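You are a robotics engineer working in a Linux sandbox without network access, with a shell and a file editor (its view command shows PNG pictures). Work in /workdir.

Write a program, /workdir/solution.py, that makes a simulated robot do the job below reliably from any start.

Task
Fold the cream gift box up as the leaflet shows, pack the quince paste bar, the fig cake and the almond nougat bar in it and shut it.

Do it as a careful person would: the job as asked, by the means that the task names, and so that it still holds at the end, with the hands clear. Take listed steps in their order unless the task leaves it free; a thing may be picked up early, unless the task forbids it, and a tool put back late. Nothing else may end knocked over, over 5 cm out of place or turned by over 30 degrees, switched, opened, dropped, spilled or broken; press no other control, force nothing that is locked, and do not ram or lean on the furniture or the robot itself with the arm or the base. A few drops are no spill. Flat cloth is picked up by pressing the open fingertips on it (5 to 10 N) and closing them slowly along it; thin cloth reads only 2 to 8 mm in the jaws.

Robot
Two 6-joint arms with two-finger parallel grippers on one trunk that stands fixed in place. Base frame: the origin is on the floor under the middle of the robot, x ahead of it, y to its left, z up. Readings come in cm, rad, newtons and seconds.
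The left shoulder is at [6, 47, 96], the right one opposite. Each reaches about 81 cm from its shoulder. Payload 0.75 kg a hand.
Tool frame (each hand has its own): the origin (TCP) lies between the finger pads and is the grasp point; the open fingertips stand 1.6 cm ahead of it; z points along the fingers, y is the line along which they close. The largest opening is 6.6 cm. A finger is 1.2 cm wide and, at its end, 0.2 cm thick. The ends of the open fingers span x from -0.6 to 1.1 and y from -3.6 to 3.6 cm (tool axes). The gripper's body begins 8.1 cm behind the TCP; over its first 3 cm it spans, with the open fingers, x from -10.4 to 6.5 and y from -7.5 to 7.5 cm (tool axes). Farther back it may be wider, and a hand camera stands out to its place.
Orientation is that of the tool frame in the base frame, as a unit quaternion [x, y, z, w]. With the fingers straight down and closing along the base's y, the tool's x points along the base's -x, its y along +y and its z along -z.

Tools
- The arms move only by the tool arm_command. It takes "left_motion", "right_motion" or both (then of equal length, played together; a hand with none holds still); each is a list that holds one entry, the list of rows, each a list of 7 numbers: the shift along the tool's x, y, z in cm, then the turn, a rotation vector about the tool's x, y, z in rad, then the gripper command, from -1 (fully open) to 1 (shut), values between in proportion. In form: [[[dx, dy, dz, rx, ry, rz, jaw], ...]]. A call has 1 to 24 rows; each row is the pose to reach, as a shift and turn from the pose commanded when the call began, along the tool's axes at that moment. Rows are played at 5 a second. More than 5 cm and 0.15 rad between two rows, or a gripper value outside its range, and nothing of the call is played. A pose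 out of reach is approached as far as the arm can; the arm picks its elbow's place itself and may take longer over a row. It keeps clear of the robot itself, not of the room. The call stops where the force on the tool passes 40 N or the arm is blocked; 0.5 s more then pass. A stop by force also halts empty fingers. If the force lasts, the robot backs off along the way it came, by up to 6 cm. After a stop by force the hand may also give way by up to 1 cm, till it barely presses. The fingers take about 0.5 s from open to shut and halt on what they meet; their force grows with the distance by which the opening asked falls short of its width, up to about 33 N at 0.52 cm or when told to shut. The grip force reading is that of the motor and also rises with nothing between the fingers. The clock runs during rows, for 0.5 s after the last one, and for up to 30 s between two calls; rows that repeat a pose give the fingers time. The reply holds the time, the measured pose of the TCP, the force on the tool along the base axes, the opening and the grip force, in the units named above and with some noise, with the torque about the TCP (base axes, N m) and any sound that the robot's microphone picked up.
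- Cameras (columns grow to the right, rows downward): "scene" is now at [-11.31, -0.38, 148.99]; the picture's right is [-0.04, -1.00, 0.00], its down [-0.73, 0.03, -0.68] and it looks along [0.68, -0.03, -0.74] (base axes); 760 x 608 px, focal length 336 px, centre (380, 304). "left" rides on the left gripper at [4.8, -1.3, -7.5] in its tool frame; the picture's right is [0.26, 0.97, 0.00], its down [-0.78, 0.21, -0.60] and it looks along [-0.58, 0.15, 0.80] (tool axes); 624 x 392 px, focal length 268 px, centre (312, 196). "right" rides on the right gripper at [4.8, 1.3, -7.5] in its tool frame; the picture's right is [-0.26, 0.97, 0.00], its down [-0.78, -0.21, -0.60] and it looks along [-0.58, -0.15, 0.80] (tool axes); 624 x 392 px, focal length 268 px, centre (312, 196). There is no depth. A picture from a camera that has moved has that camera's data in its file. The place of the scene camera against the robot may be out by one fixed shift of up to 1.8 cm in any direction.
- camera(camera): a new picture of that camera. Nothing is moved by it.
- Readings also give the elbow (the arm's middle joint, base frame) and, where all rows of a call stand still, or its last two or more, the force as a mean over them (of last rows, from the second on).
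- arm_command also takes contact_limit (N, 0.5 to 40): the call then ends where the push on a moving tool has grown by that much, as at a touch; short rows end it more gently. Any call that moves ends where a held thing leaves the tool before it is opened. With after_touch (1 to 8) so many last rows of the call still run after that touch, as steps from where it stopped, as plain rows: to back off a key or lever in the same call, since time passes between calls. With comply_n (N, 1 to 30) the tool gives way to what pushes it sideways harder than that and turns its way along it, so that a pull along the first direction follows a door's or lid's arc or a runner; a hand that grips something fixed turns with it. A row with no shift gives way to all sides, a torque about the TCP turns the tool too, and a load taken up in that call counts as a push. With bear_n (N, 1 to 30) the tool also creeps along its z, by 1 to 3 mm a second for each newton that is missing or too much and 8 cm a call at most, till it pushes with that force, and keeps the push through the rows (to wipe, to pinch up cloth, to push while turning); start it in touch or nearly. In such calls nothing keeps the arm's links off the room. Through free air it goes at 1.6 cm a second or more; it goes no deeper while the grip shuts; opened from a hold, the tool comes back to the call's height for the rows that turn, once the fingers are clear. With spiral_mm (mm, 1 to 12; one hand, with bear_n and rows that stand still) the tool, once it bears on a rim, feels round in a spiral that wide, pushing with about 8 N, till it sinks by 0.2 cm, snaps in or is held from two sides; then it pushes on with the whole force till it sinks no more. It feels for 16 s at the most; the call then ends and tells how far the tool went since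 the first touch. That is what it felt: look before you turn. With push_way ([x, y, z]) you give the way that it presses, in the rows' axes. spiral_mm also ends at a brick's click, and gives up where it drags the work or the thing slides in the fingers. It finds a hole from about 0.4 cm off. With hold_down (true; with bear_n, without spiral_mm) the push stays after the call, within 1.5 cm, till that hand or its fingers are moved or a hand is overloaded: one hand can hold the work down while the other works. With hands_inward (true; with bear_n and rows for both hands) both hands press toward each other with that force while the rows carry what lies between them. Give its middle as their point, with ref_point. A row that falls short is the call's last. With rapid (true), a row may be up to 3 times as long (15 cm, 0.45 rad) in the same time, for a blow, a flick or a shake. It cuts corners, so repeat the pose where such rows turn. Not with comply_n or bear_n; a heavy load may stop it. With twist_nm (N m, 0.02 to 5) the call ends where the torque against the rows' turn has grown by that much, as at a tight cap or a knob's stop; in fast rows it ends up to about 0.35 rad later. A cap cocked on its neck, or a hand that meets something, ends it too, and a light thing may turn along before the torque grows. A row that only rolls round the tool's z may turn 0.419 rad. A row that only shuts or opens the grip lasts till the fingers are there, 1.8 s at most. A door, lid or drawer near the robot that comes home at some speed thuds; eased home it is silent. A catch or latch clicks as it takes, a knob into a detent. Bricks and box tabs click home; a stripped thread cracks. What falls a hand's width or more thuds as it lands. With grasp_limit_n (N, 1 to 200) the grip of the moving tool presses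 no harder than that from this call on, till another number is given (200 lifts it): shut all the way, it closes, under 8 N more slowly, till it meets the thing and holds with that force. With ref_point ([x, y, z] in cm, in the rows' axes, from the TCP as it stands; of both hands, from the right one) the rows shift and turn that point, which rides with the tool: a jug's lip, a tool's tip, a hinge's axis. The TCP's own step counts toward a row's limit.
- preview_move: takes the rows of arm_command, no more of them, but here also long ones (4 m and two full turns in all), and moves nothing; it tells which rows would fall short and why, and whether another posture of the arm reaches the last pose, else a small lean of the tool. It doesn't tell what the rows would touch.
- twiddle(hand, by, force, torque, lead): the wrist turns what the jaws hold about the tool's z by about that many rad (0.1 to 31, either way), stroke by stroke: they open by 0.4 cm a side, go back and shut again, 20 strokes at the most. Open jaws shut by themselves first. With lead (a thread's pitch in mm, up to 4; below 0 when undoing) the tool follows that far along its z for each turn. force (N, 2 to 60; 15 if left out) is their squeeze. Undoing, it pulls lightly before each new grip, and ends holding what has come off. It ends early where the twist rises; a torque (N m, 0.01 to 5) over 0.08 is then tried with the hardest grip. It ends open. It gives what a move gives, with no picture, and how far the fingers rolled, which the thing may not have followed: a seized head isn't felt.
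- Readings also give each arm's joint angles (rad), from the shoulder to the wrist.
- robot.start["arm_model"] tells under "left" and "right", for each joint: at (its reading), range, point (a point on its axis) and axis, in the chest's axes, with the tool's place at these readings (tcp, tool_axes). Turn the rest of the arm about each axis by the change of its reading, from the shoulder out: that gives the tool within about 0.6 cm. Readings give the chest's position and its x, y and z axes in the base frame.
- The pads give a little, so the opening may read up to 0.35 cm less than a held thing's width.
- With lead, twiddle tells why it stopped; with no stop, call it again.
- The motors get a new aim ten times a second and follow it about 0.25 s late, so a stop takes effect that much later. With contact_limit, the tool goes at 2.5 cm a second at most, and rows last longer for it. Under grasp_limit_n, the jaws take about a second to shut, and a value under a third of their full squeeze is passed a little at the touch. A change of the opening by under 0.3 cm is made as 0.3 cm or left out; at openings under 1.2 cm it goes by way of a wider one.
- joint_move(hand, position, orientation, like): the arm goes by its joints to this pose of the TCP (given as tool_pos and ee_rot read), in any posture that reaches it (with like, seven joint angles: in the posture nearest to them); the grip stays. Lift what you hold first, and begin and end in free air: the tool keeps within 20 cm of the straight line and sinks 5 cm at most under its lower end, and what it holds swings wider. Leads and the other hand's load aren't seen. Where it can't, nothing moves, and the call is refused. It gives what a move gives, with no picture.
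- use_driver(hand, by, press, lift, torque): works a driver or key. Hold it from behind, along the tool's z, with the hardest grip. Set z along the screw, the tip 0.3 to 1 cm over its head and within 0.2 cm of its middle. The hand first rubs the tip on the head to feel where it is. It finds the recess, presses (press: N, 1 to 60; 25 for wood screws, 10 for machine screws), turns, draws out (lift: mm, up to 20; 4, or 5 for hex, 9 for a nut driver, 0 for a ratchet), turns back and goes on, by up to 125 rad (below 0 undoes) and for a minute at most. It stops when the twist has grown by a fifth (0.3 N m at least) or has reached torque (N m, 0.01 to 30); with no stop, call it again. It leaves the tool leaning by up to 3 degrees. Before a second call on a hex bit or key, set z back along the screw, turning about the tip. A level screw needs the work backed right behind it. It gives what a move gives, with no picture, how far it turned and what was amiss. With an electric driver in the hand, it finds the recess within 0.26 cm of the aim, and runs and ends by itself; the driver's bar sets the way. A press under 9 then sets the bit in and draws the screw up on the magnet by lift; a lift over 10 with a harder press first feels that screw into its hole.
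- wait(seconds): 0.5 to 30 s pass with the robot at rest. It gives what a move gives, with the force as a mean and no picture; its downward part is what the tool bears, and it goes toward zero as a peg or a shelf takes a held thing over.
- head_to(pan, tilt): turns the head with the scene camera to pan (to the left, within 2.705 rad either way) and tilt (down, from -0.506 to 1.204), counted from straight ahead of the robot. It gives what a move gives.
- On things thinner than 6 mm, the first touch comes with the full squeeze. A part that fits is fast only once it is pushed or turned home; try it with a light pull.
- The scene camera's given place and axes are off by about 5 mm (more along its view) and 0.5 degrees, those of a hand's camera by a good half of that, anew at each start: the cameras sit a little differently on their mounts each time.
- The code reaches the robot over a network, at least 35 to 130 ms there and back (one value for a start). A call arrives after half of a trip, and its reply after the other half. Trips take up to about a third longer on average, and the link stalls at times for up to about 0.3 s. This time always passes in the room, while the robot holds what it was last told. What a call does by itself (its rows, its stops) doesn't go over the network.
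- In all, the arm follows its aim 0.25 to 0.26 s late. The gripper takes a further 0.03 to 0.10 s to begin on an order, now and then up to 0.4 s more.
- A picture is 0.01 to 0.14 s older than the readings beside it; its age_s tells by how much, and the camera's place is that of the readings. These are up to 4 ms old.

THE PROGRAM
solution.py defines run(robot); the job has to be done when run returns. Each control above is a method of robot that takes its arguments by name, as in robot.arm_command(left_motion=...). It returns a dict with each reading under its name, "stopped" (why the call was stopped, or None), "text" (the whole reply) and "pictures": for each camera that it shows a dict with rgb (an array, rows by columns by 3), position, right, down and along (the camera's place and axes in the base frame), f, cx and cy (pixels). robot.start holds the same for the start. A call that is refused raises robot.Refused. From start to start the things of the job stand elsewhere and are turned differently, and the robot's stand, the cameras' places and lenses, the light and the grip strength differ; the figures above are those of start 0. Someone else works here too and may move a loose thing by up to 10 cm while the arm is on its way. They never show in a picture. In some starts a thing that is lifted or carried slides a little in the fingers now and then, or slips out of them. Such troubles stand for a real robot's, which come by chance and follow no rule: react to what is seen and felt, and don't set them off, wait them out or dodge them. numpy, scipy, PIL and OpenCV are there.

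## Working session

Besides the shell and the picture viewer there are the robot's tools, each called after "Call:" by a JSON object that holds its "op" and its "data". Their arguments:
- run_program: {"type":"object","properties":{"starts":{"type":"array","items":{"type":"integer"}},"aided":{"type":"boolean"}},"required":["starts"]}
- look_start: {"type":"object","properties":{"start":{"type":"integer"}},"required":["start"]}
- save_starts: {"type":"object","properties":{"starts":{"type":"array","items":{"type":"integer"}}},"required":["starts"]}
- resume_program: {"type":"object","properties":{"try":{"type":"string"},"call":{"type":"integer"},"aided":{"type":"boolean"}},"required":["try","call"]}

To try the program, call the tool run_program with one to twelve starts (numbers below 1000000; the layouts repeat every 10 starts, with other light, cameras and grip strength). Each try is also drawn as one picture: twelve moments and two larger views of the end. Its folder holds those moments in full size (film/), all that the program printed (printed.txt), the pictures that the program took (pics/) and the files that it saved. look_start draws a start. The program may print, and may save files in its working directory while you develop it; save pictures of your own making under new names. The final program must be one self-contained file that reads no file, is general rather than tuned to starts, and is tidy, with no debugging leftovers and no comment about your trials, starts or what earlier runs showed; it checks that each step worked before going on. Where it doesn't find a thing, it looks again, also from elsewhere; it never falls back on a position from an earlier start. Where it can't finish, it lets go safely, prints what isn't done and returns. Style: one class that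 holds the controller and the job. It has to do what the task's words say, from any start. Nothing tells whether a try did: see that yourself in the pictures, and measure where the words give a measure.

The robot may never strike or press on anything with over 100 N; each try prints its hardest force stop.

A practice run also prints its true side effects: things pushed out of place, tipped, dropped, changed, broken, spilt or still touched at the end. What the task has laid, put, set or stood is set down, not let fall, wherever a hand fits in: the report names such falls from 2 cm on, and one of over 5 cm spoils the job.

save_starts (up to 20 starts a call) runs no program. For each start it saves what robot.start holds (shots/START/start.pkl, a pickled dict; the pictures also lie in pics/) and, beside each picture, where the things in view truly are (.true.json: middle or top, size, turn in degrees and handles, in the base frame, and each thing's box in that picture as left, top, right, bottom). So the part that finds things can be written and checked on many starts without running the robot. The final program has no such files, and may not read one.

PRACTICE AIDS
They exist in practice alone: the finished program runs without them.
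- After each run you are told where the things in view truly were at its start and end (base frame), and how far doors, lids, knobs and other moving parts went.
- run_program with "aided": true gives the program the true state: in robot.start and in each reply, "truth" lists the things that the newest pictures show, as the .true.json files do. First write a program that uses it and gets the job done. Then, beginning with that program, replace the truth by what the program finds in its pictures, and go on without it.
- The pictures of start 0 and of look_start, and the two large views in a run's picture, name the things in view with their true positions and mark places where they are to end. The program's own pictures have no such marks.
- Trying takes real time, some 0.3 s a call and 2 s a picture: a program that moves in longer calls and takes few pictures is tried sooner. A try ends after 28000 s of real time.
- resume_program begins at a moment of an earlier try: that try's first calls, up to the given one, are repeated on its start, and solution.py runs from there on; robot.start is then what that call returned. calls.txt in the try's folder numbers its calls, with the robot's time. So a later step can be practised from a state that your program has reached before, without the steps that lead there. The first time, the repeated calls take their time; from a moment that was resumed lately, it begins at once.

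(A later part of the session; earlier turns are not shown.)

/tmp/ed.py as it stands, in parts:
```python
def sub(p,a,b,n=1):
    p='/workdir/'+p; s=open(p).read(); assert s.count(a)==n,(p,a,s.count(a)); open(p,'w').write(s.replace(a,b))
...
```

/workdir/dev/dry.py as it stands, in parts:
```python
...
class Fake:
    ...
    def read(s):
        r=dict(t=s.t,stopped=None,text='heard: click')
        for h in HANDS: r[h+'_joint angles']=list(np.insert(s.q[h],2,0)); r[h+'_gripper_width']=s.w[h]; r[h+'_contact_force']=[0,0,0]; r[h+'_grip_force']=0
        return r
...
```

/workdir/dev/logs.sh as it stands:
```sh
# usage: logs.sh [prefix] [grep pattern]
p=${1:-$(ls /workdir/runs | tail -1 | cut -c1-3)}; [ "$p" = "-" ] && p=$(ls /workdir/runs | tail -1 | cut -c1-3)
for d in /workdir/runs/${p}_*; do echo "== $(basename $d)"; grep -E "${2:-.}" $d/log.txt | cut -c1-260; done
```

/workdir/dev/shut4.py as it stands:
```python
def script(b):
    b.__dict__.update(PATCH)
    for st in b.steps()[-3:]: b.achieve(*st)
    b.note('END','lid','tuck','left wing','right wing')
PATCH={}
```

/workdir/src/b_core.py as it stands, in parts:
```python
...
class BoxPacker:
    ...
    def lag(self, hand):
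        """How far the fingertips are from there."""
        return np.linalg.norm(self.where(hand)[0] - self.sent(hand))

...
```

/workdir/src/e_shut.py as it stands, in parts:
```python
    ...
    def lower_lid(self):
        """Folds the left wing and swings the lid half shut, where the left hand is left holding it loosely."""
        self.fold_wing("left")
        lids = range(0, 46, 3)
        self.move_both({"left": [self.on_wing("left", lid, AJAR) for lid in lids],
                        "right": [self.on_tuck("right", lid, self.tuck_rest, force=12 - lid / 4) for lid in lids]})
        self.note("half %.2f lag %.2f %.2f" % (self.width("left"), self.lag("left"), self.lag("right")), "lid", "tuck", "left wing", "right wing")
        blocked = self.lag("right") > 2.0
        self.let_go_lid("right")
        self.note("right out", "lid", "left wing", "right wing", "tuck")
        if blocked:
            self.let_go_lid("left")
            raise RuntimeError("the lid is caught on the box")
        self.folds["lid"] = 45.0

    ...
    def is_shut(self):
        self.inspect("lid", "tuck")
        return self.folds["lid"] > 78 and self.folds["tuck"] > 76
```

```bash
cd /workdir && sh dev/logs.sh -
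```

```text
== 112_start70
#505 792s    pinched 0.21 lid:4 tuck:0 box [37.0, 0.1, 74.1] -92.0 F [-3 -3  3] [0 0 0]
#508 796s    held lid:2 tuck:-1 box [37.0, 0.1, 74.2] -92.0 F [-2 -3 20] [0 0 1]
#523 819s    136 lid:1 Rwing:147 box [36.7, 0.3, 74.2] -94.0 F [-3 -1 18] [ 6 -7  3]
#526 825s    out lid:2 Rwing:95 tuck:0 box [37.1, 0.1, 74.2] -92.0 F [-1 -1 18] [-3  7 -6]
#529 836s    creased lid:3 tuck:47 Rwing:95 box [37.1, 0.1, 74.2] -92.0 F [ 0  0 -3] [ 0  4 -4]
#537 848s    INSPECT at [37.4  0.2] err [0.35 0.  ] 0.2 front:88/? back:88/? lid:4/? tuck:44/?
#537 848s MARK creasing_lid's_flaps
#542 859s    confirm bare 0.06
#545 862s    pinched 0.21 lid:3 tuck:48 box [37.1, 0.3, 74.1] -92.0 F [2 2 0] [ 5 -4  3]
#548 866s    held lid:1 tuck:53 box [37.1, 0.4, 74.2] -92.0 F [1 2 0] [ 5 -4 16]
#564 889s    136 lid:0 Lwing:154 box [36.9, 0.3, 74.2] -90.0 F [-5 -6  3] [ 2  2 14]
#567 894s    half 1.41 lag 0.30 0.42 lid:43 tuck:50 Lwing:162 Rwing:95 box [37.4, 0.5, 74.1] -93.0 F [0 1 4] [-3  1  5]
#569 897s    right out lid:43 Lwing:161 Rwing:95 tuck:50 box [37.4, 0.5, 74.1] -93.0 F [1 2 3] [-2  3 -8]
#569 897s MARK half
#575 910s    touch lid:43 tuck:57 box [37.4, 0.5, 74.1] -93.0 F [0 1 2] [-1  0  4]
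#577 914s    71 lag 0.75 lid:68 tuck:114 Lwing:161 box [37.8, 0.6, 74.1] -93.0 F [-3  3 11] [ 0 -5  2]
#579 919s    on top lid:68 tuck:102 box [37.9, 0.6, 74.1] -93.0 F [-1  0  8] [-2  2  6]
#581 922s    left out lid:69 tuck:102 Lwing:100 box [37.8, 0.6, 74.1] -93.0 F [ 1  3 -7] [-1  1  4]
#583 924s    90 lid:91 tuck:88 box [37.8, 0.6, 74.1] -93.0 F [ 0  2 -7] [ 9 -2 10]
#586 928s    free lid:91 tuck:88 Lwing:100 Rwing:95 box [37.8, 0.6, 74.1] -93.0 F [ 1  3 -5] [-3  1 -5]
#592 936s    INSPECT at [37.8  0.6] err [ 0.03 -0.03] 1.1 front:88/89 back:88/91 lid:92/91 tuck:80/88
#592 936s MARK shutting_lid
#599 949s    home [-0.83 -2.93  5.65] lid:91 tuck:88 box [37.8, 0.6, 74.1] -93.0 F [ 0  1 -2] [ 4 -2 22]
#606 959s    INSPECT at [37.8  0.6] err [ 0.01 -0.03] 1.1 front:88/89 back:88/91 lid:91/91 tuck:80/88
#606 959s MARK pressing_lid_home
#607 959s    END lid:91 tuck:88 Lwing:100 Rwing:95 box [37.8, 0.6, 74.1] -93.0 F [-2 -4  0] [ 5 -6  0]
```

```bash
cd /workdir && python3 - <<'E'
exec(open('/tmp/ed.py').read())
sub('src/e_shut.py','self.lag("right") > 2.0','self.lag("right") > 1.6')
sub('src/e_shut.py','self.folds["tuck"] > 76','self.folds["tuck"] > 72')
E
sed "s/^PATCH={}/PATCH={'tuck_rest':48.0,'wing_set':True}/" dev/shut4.py > dev/shut5.py; python3 dev/mk.py dev/shut5.py 111_start70 shutting_lid_failed+
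```

```text
111_start70 call 567
```

Call:
{"op": "resume_program", "data": {"try": "111_start70", "call": 567, "aided": true}}

```text
start 70: the program ran to its end; ended at 1047 s after 87 calls; force stops 1, the hardest at 40 N; side effects: none; picture: runs/113_start70/film.png
truly, at the start (base frame, cm): cream gift box middle [48.4, -1.8, 74.1], turned 120.0 degrees; quince paste bar middle [40.0, 30.3, 75.0], turned 85.0 degrees; cream gift box inside top [48.1, -2.0, 74.3], turned 120.0 degrees; fig cake middle [51.2, 41.6, 75.0], turned -37.0 degrees; almond nougat bar middle [66.9, -39.6, 75.0], turned 100.0 degrees; cream gift box right inner wall middle [38.9, 14.5, 74.1], turned to 0.0 degrees (shut 90.0, open 0.0); cream gift box lid middle [34.1, -10.3, 74.1], turned to -0.0 degrees (shut 90.0, open 0.0); cream gift box tuck flap middle [27.3, -14.2, 74.1], turned to -0.0 degrees (shut 90.0, open 0.0); cream gift box right wall top middle [40.3, 11.9, 74.1], turned to 0.0 degrees (shut 90.0, open 0.0); cream gift box left lid wing middle [39.6, -19.9, 74.1], turned to 0.0 degrees (shut 90.0, open 0.0); cream gift box back wall middle [41.2, -6.1, 74.1], turned to -0.0 degrees (shut 90.0, open 0.0); cream gift box right outer wall middle [41.9, 9.4, 74.1], turned to 0.0 degrees (shut 90.0, open 0.0); cream gift box right lid wing middle [28.3, -0.7, 74.1], turned to 0.0 degrees (shut 90.0, open 0.0); cream gift box right front ear middle [49.2, 13.1, 74.1], turned to -0.0 degrees (shut 90.0, open 0.0); cream gift box right back ear middle [35.0, 4.8, 74.1], turned to 0.0 degrees (shut 90.0, open 0.0); cream gift box left back ear middle [47.6, -16.8, 74.1], turned to 0.0 degrees (shut 90.0, open 0.0)
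truly, at the end (base frame, cm): cream gift box middle [36.5, 2.5, 74.2], turned -81.0 degrees; quince paste bar middle [37.0, 3.2, 75.4], turned 5.0 degrees; cream gift box inside top [36.9, 2.6, 74.3], turned -81.0 degrees; fig cake middle [36.7, 8.2, 75.4], turned 7.0 degrees; almond nougat bar middle [37.5, -2.5, 75.4], turned -171.0 degrees; cream gift box left wall top middle [34.9, 12.4, 79.4], turned to 93.6 degrees (shut 90.0, open 0.0); cream gift box left outer wall middle [34.9, 12.8, 76.8], turned to 89.5 degrees (shut 90.0, open 0.0); cream gift box left inner wall middle [35.0, 12.1, 76.8], turned to 85.6 degrees (shut 90.0, open 0.0); cream gift box right lid wing middle [40.2, -6.6, 84.4], turned to 78.1 degrees (shut 90.0, open 0.0); cream gift box tuck flap middle [36.7, 2.6, 90.7], turned to 58.9 degrees (shut 90.0, open 0.0); cream gift box right wall top middle [38.1, -7.3, 79.4], turned to 95.0 degrees (shut 90.0, open 0.0); cream gift box right outer wall middle [38.1, -7.7, 76.8], turned to 89.5 degrees (shut 90.0, open 0.0); cream gift box lid middle [40.5, 3.2, 84.8], turned to 15.1 degrees (shut 90.0, open 0.0); cream gift box right inner wall middle [38.0, -7.0, 76.8], turned to 85.4 degrees (shut 90.0, open 0.0)
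truly, parts that move: cream gift box right inner wall turns from 90 (shut) to 0 (open) degrees: 0 at the start, 0 to 86.5 on the way, 85.4 at the end; cream gift box lid turns from 90 (shut) to 0 (open) degrees: -0 at the start, -0 to 31.6 on the way, 15.1 at the end; cream gift box tuck flap turns from 90 (shut) to 0 (open) degrees: -0 at the start, -1.6 to 102.9 on the way, 58.9 at the end; cream gift box right wall top turns from 90 (shut) to 0 (open) degrees: 0 at the start, 0 to 95.8 on the way, 95 at the end; cream gift box left lid wing turns from 90 (shut) to 0 (open) degrees: 0 at the start, -6.6 to 172 on the way, 94.8 at the end; cream gift box back wall turns from 90 (shut) to 0 (open) degrees: -0 at the start, -0 to 91.3 on the way, 91.3 at the end; cream gift box right outer wall turns from 90 (shut) to 0 (open) degrees: 0 at the start, 0 to 89.5 on the way, 89.5 at the end; cream gift box right lid wing turns from 90 (shut) to 0 (open) degrees: 0 at the start, -1.4 to 172 on the way, 78.1 at the end
```

```bash
cd /workdir && sh dev/logs.sh - | cut -c1-170
```

```text
== 113_start70
#575 916s    pinched 0.21 lid:6 tuck:48 box [38.2, 1.1, 74.1] -87.0 F [0 0 1] [ 5 -4  3]
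#578 919s    held lid:1 tuck:52 box [38.2, 1.1, 74.2] -87.0 F [0 0 1] [ 0  2 16]
#594 943s    136 lid:2 Lwing:157 box [37.9, 1.0, 74.2] -85.0 F [-4 -6  2] [ 4 -2 18]
#597 949s    half 1.20 lag 1.39 1.88 lid:32 tuck:65 Lwing:158 Rwing:78 box [37.5, 1.0, 74.2] -88.0 F [0 3 1] [-2  6 14]
   #598 TEXT ['stopped in row 8 (left hand): the held thing left the tool; the commanded pose is now the measured one']
#599 952s    right out lid:27 Lwing:161 Rwing:78 tuck:59 box [37.0, 1.0, 74.2] -86.0 F [1 1 0] [ 0  0 -1]
#600 955s PRINT shutting the lid: the lid is caught on the box
#609 971s    INSPECT at [10.3 19.8] err [-26.22  17.27] -8.2 front:88/? back:88/? lid:15/? tuck:9/59 Rwing:94/78
#609 971s MARK shutting_lid_failed
   #612 TEXT ["left hand out of reach, approached as far as the arm can: row 10 (row 10: the arm would meet the robot's body; short by 2.7 cm and 0.105 rad)"]
#616 983s    INSPECT at [19.9 27.3] err [-16.61  24.78] -8.3 front:88/? back:88/? lid:57/15 tuck:9/59 Rwing:94/78
#616 983s PRINT shutting the lid: the right arm is too short
   #620 TEXT ["left hand out of reach, approached as far as the arm can: row 1 (row 1: the arm would meet the robot's body; short by 0.1 cm and 0.052 rad)"]
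#624 996s    INSPECT at [19.9 22.6] err [-16.57  20.09] -8.2 front:88/? back:88/? lid:60/15 tuck:6/59 Rwing:94/78
#624 996s MARK shutting_lid_failed+
   #626 TEXT ["left hand out of reach, approached as far as the arm can: row 2 (row 2: the arm would meet the robot's body; short by 0.1 cm and 0.105 rad)"]
#630 1002s    INSPECT at [19.9 23.9] err [-16.55  21.41] -8.5 front:88/? back:88/? lid:60/15 tuck:6/59 Rwing:94/78
   #631 TEXT ["right hand out of reach, approached as far as the arm can: row 18 (row 18: the arm would meet the robot's body; short by 0.8 cm and 0.017 rad)", 'stopped i
#631 1007s PRINT shutting the lid: an arm was stopped on its way
   #635 TEXT ["left hand out of reach, approached as far as the arm can: row 1 (row 1: the arm would meet the robot's body; short by 0.1 cm and 0.087 rad)"]
#639 1021s    INSPECT at [20.  22.6] err [-16.55  20.14] -8.4 front:88/? back:88/? lid:60/15 tuck:0/59 Rwing:94/78
#639 1021s MARK shutting_lid_failed++
   #641 TEXT ["left hand out of reach, approached as far as the arm can: row 2 (row 2: the arm would meet the robot's body; short by 0.1 cm and 0.07 rad)"]
#645 1028s    INSPECT at [19.9 23.9] err [-16.56  21.39] -8.3 front:88/? back:88/? lid:57/15 tuck:0/59 Rwing:94/78
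   #646 TEXT ["right hand out of reach, approached as far as the arm can: row 17 (row 17: the arm would meet the robot's body; short by 0.3 cm and 0.0 rad)"]
#646 1032s PRINT shutting the lid: an arm was stopped on its way
   #650 TEXT ["left hand out of reach, approached as far as the arm can: row 1 (row 1: the arm would meet the robot's body; short by 0.1 cm and 0.07 rad)"]
#654 1047s    INSPECT at [19.9 22.9] err [-16.57  20.42] -8.3 front:88/? back:88/? lid:57/15 tuck:0/59 Rwing:94/78
#654 1047s MARK shutting_lid_failed+++
#654 1047s FAILED Traceback (most recent call last):
  File "solution.py", line 1791, in run
    try: script(b)
         ~~~~~~^^^
  File "solution.py", line 1797, in script
    for st in b.steps()[-3:]: b.achieve(*st)
                              ~~~~~~~~~^^^^^
  File "solution.py", line 1748, in achieve
    super().achieve(goal,step,chk,*a)
    ~~~~~~~~~~~~~~~^^^^^^^^^^^^^^^^^^
  File "solution.py", line 1647, in achieve
    raise RuntimeError(f"{goal} did not work")
RuntimeError: shutting the lid did not work
```

```bash
cd /workdir && ls && wc -l src/*.py && cat src/c_fold.py
```

```text
dev
pics
runs
shots
solution.py
src
start0
v
  404 src/a_head.py
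  447 src/b_core.py
  421 src/c_fold.py
  179 src/d_pack.py
  156 src/e_shut.py
   75 src/f_job.py
  110 src/z_dev.py
 1792 total

    # ----------------------------------------------------------------------------------- folding

    def box_camera(self, view):
        return self.in_box_frame(self.camera_pose(view), self.origin, self.yaw)

    def in_place(self):
        """Whether the scene camera shows the box, and not the bare table, where the box is thought to be."""
        view = self.take("scene")
        inside = cv2.erode(silhouette(view, self.box_camera(view), self.folds), np.ones((5, 5), np.uint8))
        bare, card = ((view[key] * inside).sum() for key in ("wood", "card"))
        self.bare = bare / (bare + card + 1)
        return bare < 0.12 * (bare + card) + 40

    def confirm(self):
        if not self.in_place():
            raise RuntimeError("the box has moved")

    def locate(self, view):
        """Finds the box in the scene camera after it may have been pushed some way from where it was."""
        camera, margin, best = self.camera_pose(view), 60, None
        for turn in range(-45, 46, 3):
            mask = silhouette(view, self.in_box_frame(camera, self.origin, self.yaw + turn), self.folds)
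            grown = cv2.dilate(mask, np.ones((7, 7), np.uint8))
            x, y, w, h = cv2.boundingRect(grown)
            shape = np.float32(grown)[y:y + h, x:x + w] - 2 * mask[y:y + h, x:x + w]
            wood = np.pad(view["wood"], margin)[y:y + h + 2 * margin, x:x + w + 2 * margin]
            _, score, _, corner = cv2.minMaxLoc(cv2.matchTemplate(wood, shape, cv2.TM_CCORR))
            if best is None or score > best[0]:
                best = (score, turn, np.array(corner) - margin)
        pixel = project(view, camera, self.origin) + best[2]
        self.origin, self.yaw = on_plane(view, camera, pixel, self.origin[2]), self.yaw + best[1]
        self.track([view], reaches=(5, 4, 3, 2))

    def evidence(self, view):
        """For each pixel, how much it speaks for the box being there, and the picture's slopes off the table's edges."""
        pixels = np.dstack(np.mgrid[:view["card"].shape[0], :view["card"].shape[1]][::-1])
        points = on_plane(view, self.camera_pose(view), pixels, self.origin[2])[..., :2]
        corners = self.table[:, 0]
        inside = np.inf
        for a, b in zip(corners, np.roll(corners, -1, 0)):
            inward = unit((b - a)[::-1] * [-1, 1])
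            inside = np.minimum(inside, (points - a) @ inward * np.sign((corners.mean(0) - a) @ inward))
        sign = view["card"] * (inside > 1.5) * (points[..., 0] < self.far - 1) - view["wood"]
        slopes = [gaussian_filter(np.log(view["blue"] + 20), 1.0, order=order) * (abs(inside) > 2) for order in ((0, 1), (1, 0))]
        return sign * (0.25 if view["camera"] in HANDS else 1.0), slopes

    def measure(self, views, names, loose=()):
        """Finds in these views where the box is and how far the named creases, and the loose ones, are folded."""
        def support(trial):
            folds = {**self.folds, **trial}
            return sum((silhouette(view, pose, folds) * sign).sum() + 6 * edge_support(view, slopes, pose, folds, trial)
                       for view, pose, (sign, slopes) in zip(views, poses, signs)) - 0.5 * sum(
                           abs(fold - expected.get(name, 0)) for name, fold in trial.items())

        signs, expected = [self.evidence(view) for view in views], dict(self.folds)
        free = [name for name in loose if name in self.folds and name not in names] + list(names)
        for groups, step in (([[name] for name in free if name not in names] + [names], 6), ([[name] for name in free], 3)):
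            self.locate(views[0])
            poses = [self.box_camera(view) for view in views]
            for group in groups:
                trials = itertools.product(*(np.arange(*FOLD_RANGES.get(name.split()[-1], (0.0, 103)), step) for name in group))
                self.folds.update(max((dict(zip(group, trial)) for trial in trials), key=support))
        self.track(views, free, reaches=(5, 3, 2))
        return min(self.folds[name] for name in names)

    def inspect(self, *names):
        """Takes the hands aside and measures the box with all three cameras; returns the least fold of these creases."""
        try:
            self.arrive({hand: self.pose(hand, ASIDE, lean(0, 85), OPEN) for hand in HANDS})
        except RuntimeError:
            self.park()
        views = [self.take(camera) for camera in ("scene", *HANDS)]
        self.keep(views, names)
        return self.measure(views, names, ("lid",) if self.latched else ("front", "back", "lid"))

    def withdraw(self, hand, *steps):
        """Takes the hand away by these steps in the box frame, without turning it."""
        tip = self.sent(hand)
        ways = np.cumsum([(0, 0, 0), *steps], 0) * [HANDS[hand], 1, 1] @ rz(self.yaw).T
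        self.move(hand, *[(tip + way, None, None, np.zeros(3)) for way in ways], step=2.5)

    def arrive(self, targets):
        """Takes hands to these waypoints; one that has to turn far does so out at the side of the box."""
        aside = {}
        for hand, (tip, axes, jaw, _) in targets.items():
            if abs(inverse(hand, tip, axes) - self.goal[hand])[3:].max() > 0.7:
                aside[hand] = (self.pose(hand, ASIDE, np.eye(3))[0], axes, jaw)
        if aside:
            self.move_both({hand: [(target[0],)] for hand, target in aside.items()}, step=4.0)
            self.fly(aside)
        self.fly(targets)

    def hold_down(self, hand, u, v, axes, jaw=0.0, above=8.0):
        """Presses the fingertips on a flat part of the box."""
        def at(z, force=0.0):
            return self.pose(hand, np.array([u, v, CARD + 0.5 * abs(axes[2, 0]) + z]), axes, jaw, push=-force * UP)
        self.arrive({hand: at(above)})
        self.confirm()
        self.touch(hand, at(1.0), step=2.0, settle=True)
        self.touch(hand, at(0), at(0, HOLD_FORCE), step=0.5)

    def work(self, hand, waypoints, step, share=0.7):
        """Moves one hand while the other holds the box down and takes this share of the push."""
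        holder, rows = OTHER[hand], self.rows(hand, waypoints, step)
        brace = [(self.goal[holder], self.jaw[holder], self.push[holder] * UP - share * push * [1, 1, 0])
                 for _, _, push in rows]
        if not self.play({hand: rows, holder: brace}):
            raise RuntimeError(f"the {hand} hand was stopped")

    def follow(self, hand, waypoints, gain=2.0):
        """Like work, but halts at each waypoint and adds to the push what it takes to keep the soft arm on its way."""
        extra = np.zeros(3)
        for tip, axes, jaw, push in waypoints:
            self.work(hand, [(tip, axes, jaw, push + extra)], 0.7)
            extra = np.clip(extra + gain * (tip - self.where(hand)[0]), -6, 6)

    def prise(self, hand, edge, outward, axes, radius, angle, force):
        """Lifts a flap off the table by the friction of one fingertip, pressed hard against its edge."""
        way = rz(outward) @ [1, 0, 0]

        def at(out, up, push=(0, 0, 0)):
            point = np.array([*edge, 0.2 * np.hypot(*axes[:2, 2])]) + out * way + up * UP
            return self.pose(hand, point, axes, OPEN, way, push)

        def arc(a, push):
            return at(radius * (cosd(a) - 1), radius * sind(a), -push * (cosd(a) * way + sind(a) * UP))

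        self.arrive({hand: at(0.9, 4)})
        self.track([self.take(hand)], reaches=(8, 5, 3, 2), slack=0.3)
        self.move(hand, at(0.85, 0.8), step=1.5, settle=True)
        self.work(hand, [at(0.8, 0), at(0.8, 0, -4 * UP), at(0, 0, -4 * UP)]
                  + [at(0, 0, -4 * UP - force * part * way) for part in (0.2, 0.4, 0.6, 0.8, 1)], 0.25)
        self.work(hand, [at(0, 0, -2 * UP - force * way)] + [arc(a, force) for a in np.linspace(0, angle, 5)], 0.3)
        self.work(hand, [arc(angle, 0), at(1.5, radius * sind(angle))], 1.0)

    def raise_front(self):
        """Prises up the right front ear, slips a finger under it to the front wall and lifts that."""
        axes = lean(-20, 30, 90)

        def at(u, fold, radius=4.6, inward=0.0, force=0.0):
            point = [u, -HALF_DEPTH, 0.15] + rx(-fold) @ [0, -radius, -0.55 * sind(fold)]
            return self.pose("right", point, axes, OPEN, -UP, force * rx(-fold) @ UP - [inward, 0, 0])

        self.hold_down("left", -3.0, -4.9, lean(22, 50))
        self.prise("right", (15.5, -7.9), 0, lean(0, 78, 90), 5.5, 30, 14)
        self.note("prised", "right front ear", cams=["right"])
        self.arrive({"right": self.pose("right", np.array([17.0, -9.7, 3]), axes, OPEN, -UP)})
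        self.move("right", at(16.5, 12, 4.2), settle=True)
        self.work("right", [at(16.2, 0, 4.2), at(10.5, 0), at(10.3, 0, inward=4)], 0.5)
        self.work("right", [at(10.0, 8, inward=7, force=8), at(9.2, 14, inward=7, force=9), at(8.5, 22, inward=6, force=9)], 0.3)
        self.note("under", "front", "right front ear", cams=["right"])
        self.work("right", [at(8.2, fold, inward=2, force=9) for fold in range(30, 61, 10)], 0.8)
        self.note("60", "front", "right front ear", cams=["right"])
        self.work("right", [at(8.2, fold, inward=2, force=9) for fold in range(70, 91, 10)], 0.8)
        self.note("pushed", "front", "right front ear", cams=["right"])
        self.work("right", [at(8.2, 65), at(8.2, 35), at(8.2, 20), at(17, 20)], 2.0)
        self.folds.update({"front": 42.0, "right front ear": 12.0})
        self.withdraw("left", (2, 2, 9), (18, 0, 2))
        self.withdraw("right", (4, 0, 8))

    def on_front(self, hand, fold, jaw, radius=2.9, shift=(0, 0, 0), force=0.0, roll=0.0):
        """The waypoint with the jaws astride the front wall; roll tips the box about its side that is nearer to the hand."""
        pivot = np.array([10.3, 0, 0])
        point = np.add([5.8, -HALF_DEPTH, CARD / 2], shift) + rx(-fold) @ [0, -radius, 0]
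        return self.pose(hand, pivot + ry(roll) @ (point - pivot), ry(roll) @ rx(90 - fold) @ ry(20) @ lean(-90, 90, -90),
                         jaw, push=-force * UP)

    def check_pinch(self, hand, layers=1):
        if self.width(hand) < (layers - 0.75) * CARD:
            raise RuntimeError(f"the {hand} hand has missed the card")

    def pinch_front(self, hand, aside=0.0):
        """Takes the box by its front wall and sets it in its place, or so far to the left; returns the wall's fold."""
        fold = max(self.folds["front"], 78)
        shift = (0, -3.0 * sind(max(70 - self.folds["front"], 0)), 0)
        jaw, deep = (4.0, 2.8) if self.latched else (5.6, 2.0)
        self.arrive({hand: self.on_front(hand, fold, jaw, 9.0, shift)})
        self.confirm()
        self.touch(hand, self.on_front(hand, fold, jaw, deep, shift), step=1.5)
        self.move(hand, self.on_front(hand, fold, 0.0, deep + 0.4, shift), self.on_front(hand, fold, 0.0, 2.9, shift), hold=2)
        self.note("pinched %.2f" % self.width(hand), "front")
        self.check_pinch(hand)
        self.origin, self.yaw = self.work_place()
        self.origin[1] += aside
        self.touch(hand, self.on_front(hand, fold, 0.0), step=1.0)
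        return fold

    def release_front(self, hand, fold):
        self.move(hand, self.on_front(hand, fold, 0.0), step=1.5)
        self.move(hand, *[self.on_front(hand, fold, 4.0, radius) for radius in (2.9, 2.9, 9.0)])

    def slide_box(self, hand, aside=0.0):
        """Brings the box to its place, or so far to the left of it."""
        if self.latched:
            self.inspect("lid")
        self.release_front(hand, self.pinch_front(hand, aside))
        self.inspect("lid" if self.latched else "front")

    def fold_front(self):
        """Bends the front wall far over the floor, so that it springs back to nearly upright."""
        self.move("right", *[self.on_front("right", fold, 0.0, force=4)
                             for fold in np.linspace(self.pinch_front("right"), 140, 7)], hold=1)
        self.note("turned", "front")
        self.move("right", *[self.on_front("right", fold, 0.0) for fold in range(124, 73, -10)])
        self.release_front("right", 76)
        self.folds["front"] = 72.0
        self.note("rest", "front")

    def raise_back(self):
        """Lifts the box by its front wall to get the jaws round a wing of the lid, and swings the back wall up by that.

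        The wing is bent straight again at the top, or the side wall would catch on it.
        """
        def on_wing(fold, jaw, force=0.0, back=0.0):
            normal, bend = rx(fold) @ UP, np.interp(fold, (15, 60), (35, 18)) - back
            point = rx(fold) @ ([9.2, 11.8, 0] + ry(-bend) @ [0.4, 0, 0]) + [0, HALF_DEPTH, 0]
            axes = rx(min(fold, 85)) @ ry(-bend) @ lean(np.interp(fold, (15, 70), (0, 18)), 0, 90)
            return self.pose("left", point, axes, jaw, -normal, force * normal)

        def under(u, z):
            return self.pose("left", np.array([u, 17.5, z]), lean(0, 35, 90), 5.6, -UP)

        self.pinch_front("right")
        self.move("right", self.on_front("right", 78, 0.0, shift=9 * UP), step=2.0)
        self.arrive({"left": under(17.5, 3.5)})
        self.check_pinch("right")
        self.move("left", under(16.5, 0.5), under(9.8, 0.5), step=1.5)
        self.note("under", "front", "back", "left wing")
        self.move("right", self.on_front("right", 82, 0.0), step=1.5)
        self.move("left", under(9.8, 1.2), on_wing(8, 0.0), hold=2)
        self.note("pinched %.2f" % self.width("left"), "front", "back", "left wing")
        self.release_front("right", 84)
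        self.check_pinch("left")
        self.folds["back"] = 8.0
        self.hold_down("right", 0, -0.5, lean(-10, 55))
        self.work("left", [on_wing(8, 1.5)] + [on_wing(fold, 2.0, force=3) for fold in range(20, 91, 10)], 1.5)
        self.note("pushed", "back", "lid", "left wing")
        self.work("left", [on_wing(85, 0.0)] * 3 + [on_wing(85, 0.0, back=back) for back in (15, 30, 44, 44, 30, 15)], 1.5)
        self.note("straight", "back", "lid", "left wing")
        self.work("left", [on_wing(fold, 3.0, back=12) for fold in range(80, 39, -10)], 2.5)
        self.folds["back"] = 44.0
        self.note("rest", "back", "lid", "left wing")
        self.withdraw("left", (9, 0, 3))
        self.withdraw("right", (0, 0, 8))

    def fold_back(self):
        """Bends the back wall far over the floor by the lid and holds it until the crease has set, so that it springs back upright.

        The floor bends its ears backward meanwhile.
        """
        def on_lid(fold, u=8.0, force=0.0):
            normal = rx(fold) @ UP
            point = rx(fold) @ [u, 11.0, -np.interp(fold, (85, 150), (0, 0.6))] + [0, HALF_DEPTH, 0]
            slant, bend = np.interp(fold, (60, 100, 145), (16, 18, 38)), np.interp(fold, (60, 145), (10, 0))
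            return self.pose("left", point, rx(min(fold, 85)) @ ry(-bend) @ lean(slant, 0, 90), OPEN, -normal, force * normal)

        start = np.clip(self.folds["back"] - 7, 32, 60)
        self.hold_down("right", 14.5, -1.5, lean(0, 45), 3.4)
        self.arrive({"left": on_lid(start, 18.0)})
        self.work("left", [on_lid(start)] + [on_lid(fold, force=3) for fold in np.linspace(start + 15, 156, 11)]
                  + [on_lid(160, force=9)] * 3, 1.5)
        self.note("pushed", "back", "lid", "left wing", "front")
        self.reading = self.robot.wait(seconds=25)
        self.work("left", [on_lid(fold) for fold in range(150, 69, -10)] + [on_lid(70, 17.5)], 2.5)
        self.folds.update({"back": 85.0, "lid": 3.0, "left back ear": -32.0, "right back ear": -32.0})
        self.note("back done", "back", "lid", "left wing", "front")
        self.withdraw("right", (0, 0, 8))

    def fold_ears(self, hand):
        """Pushes the ears on one side far inward, while the other hand holds the box down by its flat side."""
        self.hold_down(OTHER[hand], 14.0, 0.0, lean(0, 45), OPEN)
        for wall, side, start, slants, roll, heights in (("back", 1, -55, (8, -10, -18), 5, (7.9, 7.1)),
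                                                         ("front", -1, -25, (10, 10, 10), 35, (8.2, 7.8))):
            def at(angle, out=0.0):
                reach = np.interp(angle, (30, 90), (3.9, 3.6 + 0.3 * side)) + out
                turn, shift = panel_frames({**self.folds, f"right {wall} ear": angle})[f"right {wall} ear"]
                point = [9.98 + reach, side * (np.interp(angle, (40, 150), heights) + out / 4), -0.15]
                return self.pose(hand, turn @ point + shift, lean(np.interp(angle, (-55, -10, 150), slants), 34, roll))
            self.arrive({hand: at(start, 4.1)})
            self.work(hand, [at(start, 0.7)] + [at(angle) for angle in range(start + 15, 156, 15)], 1.0)
            self.note("pushed %s" % (rz(-self.yaw) @ (self.where(hand)[0] - self.sent(hand))), wall, f"{hand} {wall} ear")
            if self.lag(hand) > 1.0:
                self.work(hand, [at(angle) for angle in (120, 95, 70, 50)], 2.0)
                self.follow(hand, [at(angle, -0.3) for angle in range(65, 156, 15)])
                self.note("again %s" % (rz(-self.yaw) @ (self.where(hand)[0] - self.sent(hand))), wall, f"{hand} {wall} ear")
            self.work(hand, [at(angle) for angle in (120, 95, 70)] + [at(50, 5.2)], 2.0)
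            self.folds[f"{hand} {wall} ear"] = 75.0
        self.withdraw(OTHER[hand], (0, 0, 8))

    def on_side(self, hand, folds, elevation, jaw, finger, radius, force=0.0, drag=0.0):
        """The waypoint with one fingertip on the outside of a side's inner wall, at these folds of its three creases."""
        turn, shift = panel_frames(dict(zip(("right outer", "right top", "right inner"), folds)))["right inner"]
        axes = rx(np.interp(elevation, (45, 62, 85), (0, 7, 21))) @ lean(0, elevation, 90)
        return self.pose(hand, turn @ [16.3 + radius, -1.4, -0.1] + shift, axes, jaw, finger * np.array([1, 0, -1]),
                         turn @ [drag, 0, force])

    def raise_side(self, hand):
        """Tips the box by its front wall to get a finger under a side, sets it down again and swings the side upright."""
        names = [f"{hand} {part}" for part in ("outer", "top", "inner", "front ear", "back ear")] + ["front", "back"]
        holder = OTHER[hand]

        def under(u, z=0.7):
            return self.pose(hand, np.array([u, -1.4, z]), lean(0, 28, 90), OPEN, -UP)

        def at(folds, radius=3.2, force=0.0):
            return self.on_side(hand, folds, 33, 2.6, 1, radius, force)

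        fold = self.pinch_front(holder)
        self.move(holder, self.on_front(holder, fold, 0.0, shift=1.2 * UP, roll=5), step=1.0, settle=True)
        self.arrive({hand: under(27.0, 4.0)})
        self.check_pinch(holder)
        self.touch(hand, under(25.5), under(19.2), step=1.5)
        self.note("under", *names[:3], "front")
        self.move(holder, *[self.on_front(holder, fold + 3, 0.0, force=force) for force in (0, HOLD_FORCE)], step=0.8)
        self.note("down", *names)
        self.work(hand, [at((outer, outer / 12, outer / 12), force=2) for outer in range(10, 91, 10)], 1.5)
        self.note("up", *names)
        self.work(hand, [at((outer, 0, 0)) for outer in (70, 50, 35)] + [at((33, 0, 0), 9.5)], 2.5)
        self.folds[f"{hand} outer"] = 43.0
        self.release_front(holder, fold)
        self.withdraw(hand, (0, 0, 6))

    def roll_side(self, hand):
        """Pushes a side upright with one finger, just above its top strip so that the strip bends first."""
        names = [f"{hand} {part}" for part in ("outer", "top", "inner")] + ["front", "back"]

        def at(folds, radius, force=0.0, drag=0.0):
            return self.on_side(hand, folds, 35, np.interp(folds[0], (17, 32), (1.0, 4.2)), -1, radius, force, drag)

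        self.arrive({hand: at((9.5, 0, 0), 8.0)})
        if self.folds.get(f"{hand} inner", 0) > 30:
            self.work(hand, [at((14, 0, 0), 4.0), at((32, 0, 0), 4.0)] + [at((outer, 46, 25), 1.9) for outer in range(45, 91, 15)], 1.0)
            self.note(f"upright {self.tipbox(hand)}", *names)
        else:
            self.work(hand, [at((17, 0, 0), 2.0), at((32, 0, 0), 2.0)] + [at((outer, 5, 5), 2.9 - outer / 53, 3) for outer in range(45, 91, 15)], 1.5)
            self.note(f"upright {self.tipbox(hand)}", *names)
            self.follow(hand, [at((90, top, 8 + top / 3), 1.2, 11, top / 6) for top in (8, 16, 26, 36, 46)], gain=4.0)
        self.work(hand, [(None, None, None, -10 * UP)], 0.3)
        self.note(f"level {self.tipbox(hand)} {np.linalg.norm(self.where(hand)[0] - self.sent(hand)):.2f}", *names)
        if HANDS[hand] * self.in_box(hand)[0] > 10.9:
            raise RuntimeError(f"the top of the {hand} side has not bent")
        self.folds.update({f"{hand} outer": 89.0, f"{hand} top": 46.0, f"{hand} inner": 25.0,
                           f"{hand} front ear": 89.0, f"{hand} back ear": 89.0})

    def lock_side(self, hand):
        """Rolls the inner wall down over the ears, squeezes it upright and slides its tabs into their slots."""
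        names = [f"{hand} {part}" for part in ("outer", "top", "inner")] + ["front", "back"]

        def at(top, inner, elevation, jaw, radius, force=0.0, drag=0.0):
            return self.on_side(hand, (90, top, inner), elevation, jaw, -1, radius, force, drag)

        if not self.move(hand, at(66, 28, 31, 4.2, 1.0, 14, 4), at(98, 22, 29, 4.2, 1.0, 20, 16), step=0.3, hold=1):
            self.move(hand, at(98, 22, 29, 4.2, 1.0, 14, 10), step=0.3)
        self.note(f"top {self.tipbox(hand)}", *names)
        self.move(hand, at(85, 30, 40, 4.5, 1.0, 10, 6), at(85, 35, 88, 4.5, 1.3, 8, 6), step=0.5)
        self.note(f"turned {self.tipbox(hand)}", *names)
        self.move(hand, at(98, 36, 90, 4.5, 1.6, 7, 6), at(98, 44, 93, 4.5, 2.8, 4, 4),
                  at(98, 53, 97, 4.2, 4.1, 2, 3), at(98, 58, 97, 3.8, 4.1, 2), step=0.3)
        self.note("astride", *names)
        self.move(hand, at(84, 80, 97, 2.8, 4.1, 0, -2), at(68, 103, 97, 2.0, 4.1, 0, -2), step=0.3)
        self.move(hand, (*at(64, 116, 97, 1.45, 4.1)[:2], 0.0, np.zeros(3)), hold=4)
        self.note("squeezed %.2f" % self.width(hand), *names)
        if not 2 * CARD < self.width(hand) < 5 * CARD:
            raise RuntimeError(f"the {hand} side has not rolled over its ears")
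        tip, axes, _, _ = at(70, 110, 92, 1.0, 3.0)
        for grip in (8, 12, 16, 16):
            self.move(hand, (tip, axes, None, np.zeros(3)), hold=3, step=0.2, grasp_limit_n=3)
            self.move(hand, (tip,), hold=3, grasp_limit_n=grip)
            self.note("gripped %.2f %s" % (self.width(hand), self.tipbox(hand)), *names)
            self.move(hand, (tip - 0.3 * UP, None, None, -1.7 * grip * UP), hold=2, step=0.2)
            self.note("slid %.2f %s" % (self.width(hand), self.tipbox(hand)), *names)
            if self.clicks >= 2:
                break
        self.move(hand, (tip, None, 3.0, np.zeros(3)), hold=2, grasp_limit_n=200)
        self.move(hand, (tip + 5 * UP, None, 4.0), (tip + 8 * UP, None, OPEN), step=2.0)
        self.note("released", *names)

    def press_side(self, hand):
        """Lays the fingers across the top of a rolled side and presses it home."""
        names = [f"{hand} {part}" for part in ("outer", "top", "inner")] + ["front", "back"]

        def at(above, force=0.0):
            return self.pose(hand, np.array([8.6, 0.0, 5.5 + above]), lean(0, 30), 4.0, push=-force * UP)

        self.fly({hand: at(5.0)})
        self.move(hand, at(1.2), step=1.5, settle=True)
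        self.move(hand, at(0), at(0, 22), step=0.4, hold=2)
        self.note(f"pressed {self.tipbox(hand)}", *names)
        self.withdraw(hand, (0, 0, 5))
        self.note("off", *names)

    def close_side(self, hand):
        """Rolls a side over the ears and latches it, while the other hand holds the box down by its upright front wall."""
        holder, self.clicks = OTHER[hand], 0
        if self.folds[f"{hand} outer"] < 20:
            self.raise_side(hand)
        self.pinch_front(holder)
        self.move(holder, *[self.on_front(holder, 91, 0.0, force=force) for force in (0, HOLD_FORCE)], step=0.5)
        self.folds["front"] = 90.0
        self.note("held", "front", "back")
        self.track([self.take("scene"), self.take(hand)], [f"{hand} outer"], reaches=(6, 4, 3, 2), slack=0.4)
        self.report("tracked", [f"{hand} outer"])
        self.roll_side(hand)
        self.lock_side(hand)
        if self.clicks >= 2:
            self.press_side(hand)
        self.release_front(holder, 89)

    def side_latched(self, hand):
        """Whether a side stays upright by itself; one that has not latched springs back, with its creases half bent."""
        outer, top, inner = parts = [f"{hand} {part}" for part in ("outer", "top", "inner")]
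        if self.clicks >= 2:
            self.folds.update(zip(parts, (90.0, 92.0, 87.0)))
            if self.inspect(outer) > 80:
                self.latched.add(hand)
                self.folds.update(zip(parts, (90.0, 92.0, 87.0)), front=88.0, back=88.0)
                return True
        self.folds.update(zip(parts, (50.0, 15.0, 50.0)))
        self.inspect(outer, inner)
        return False
```

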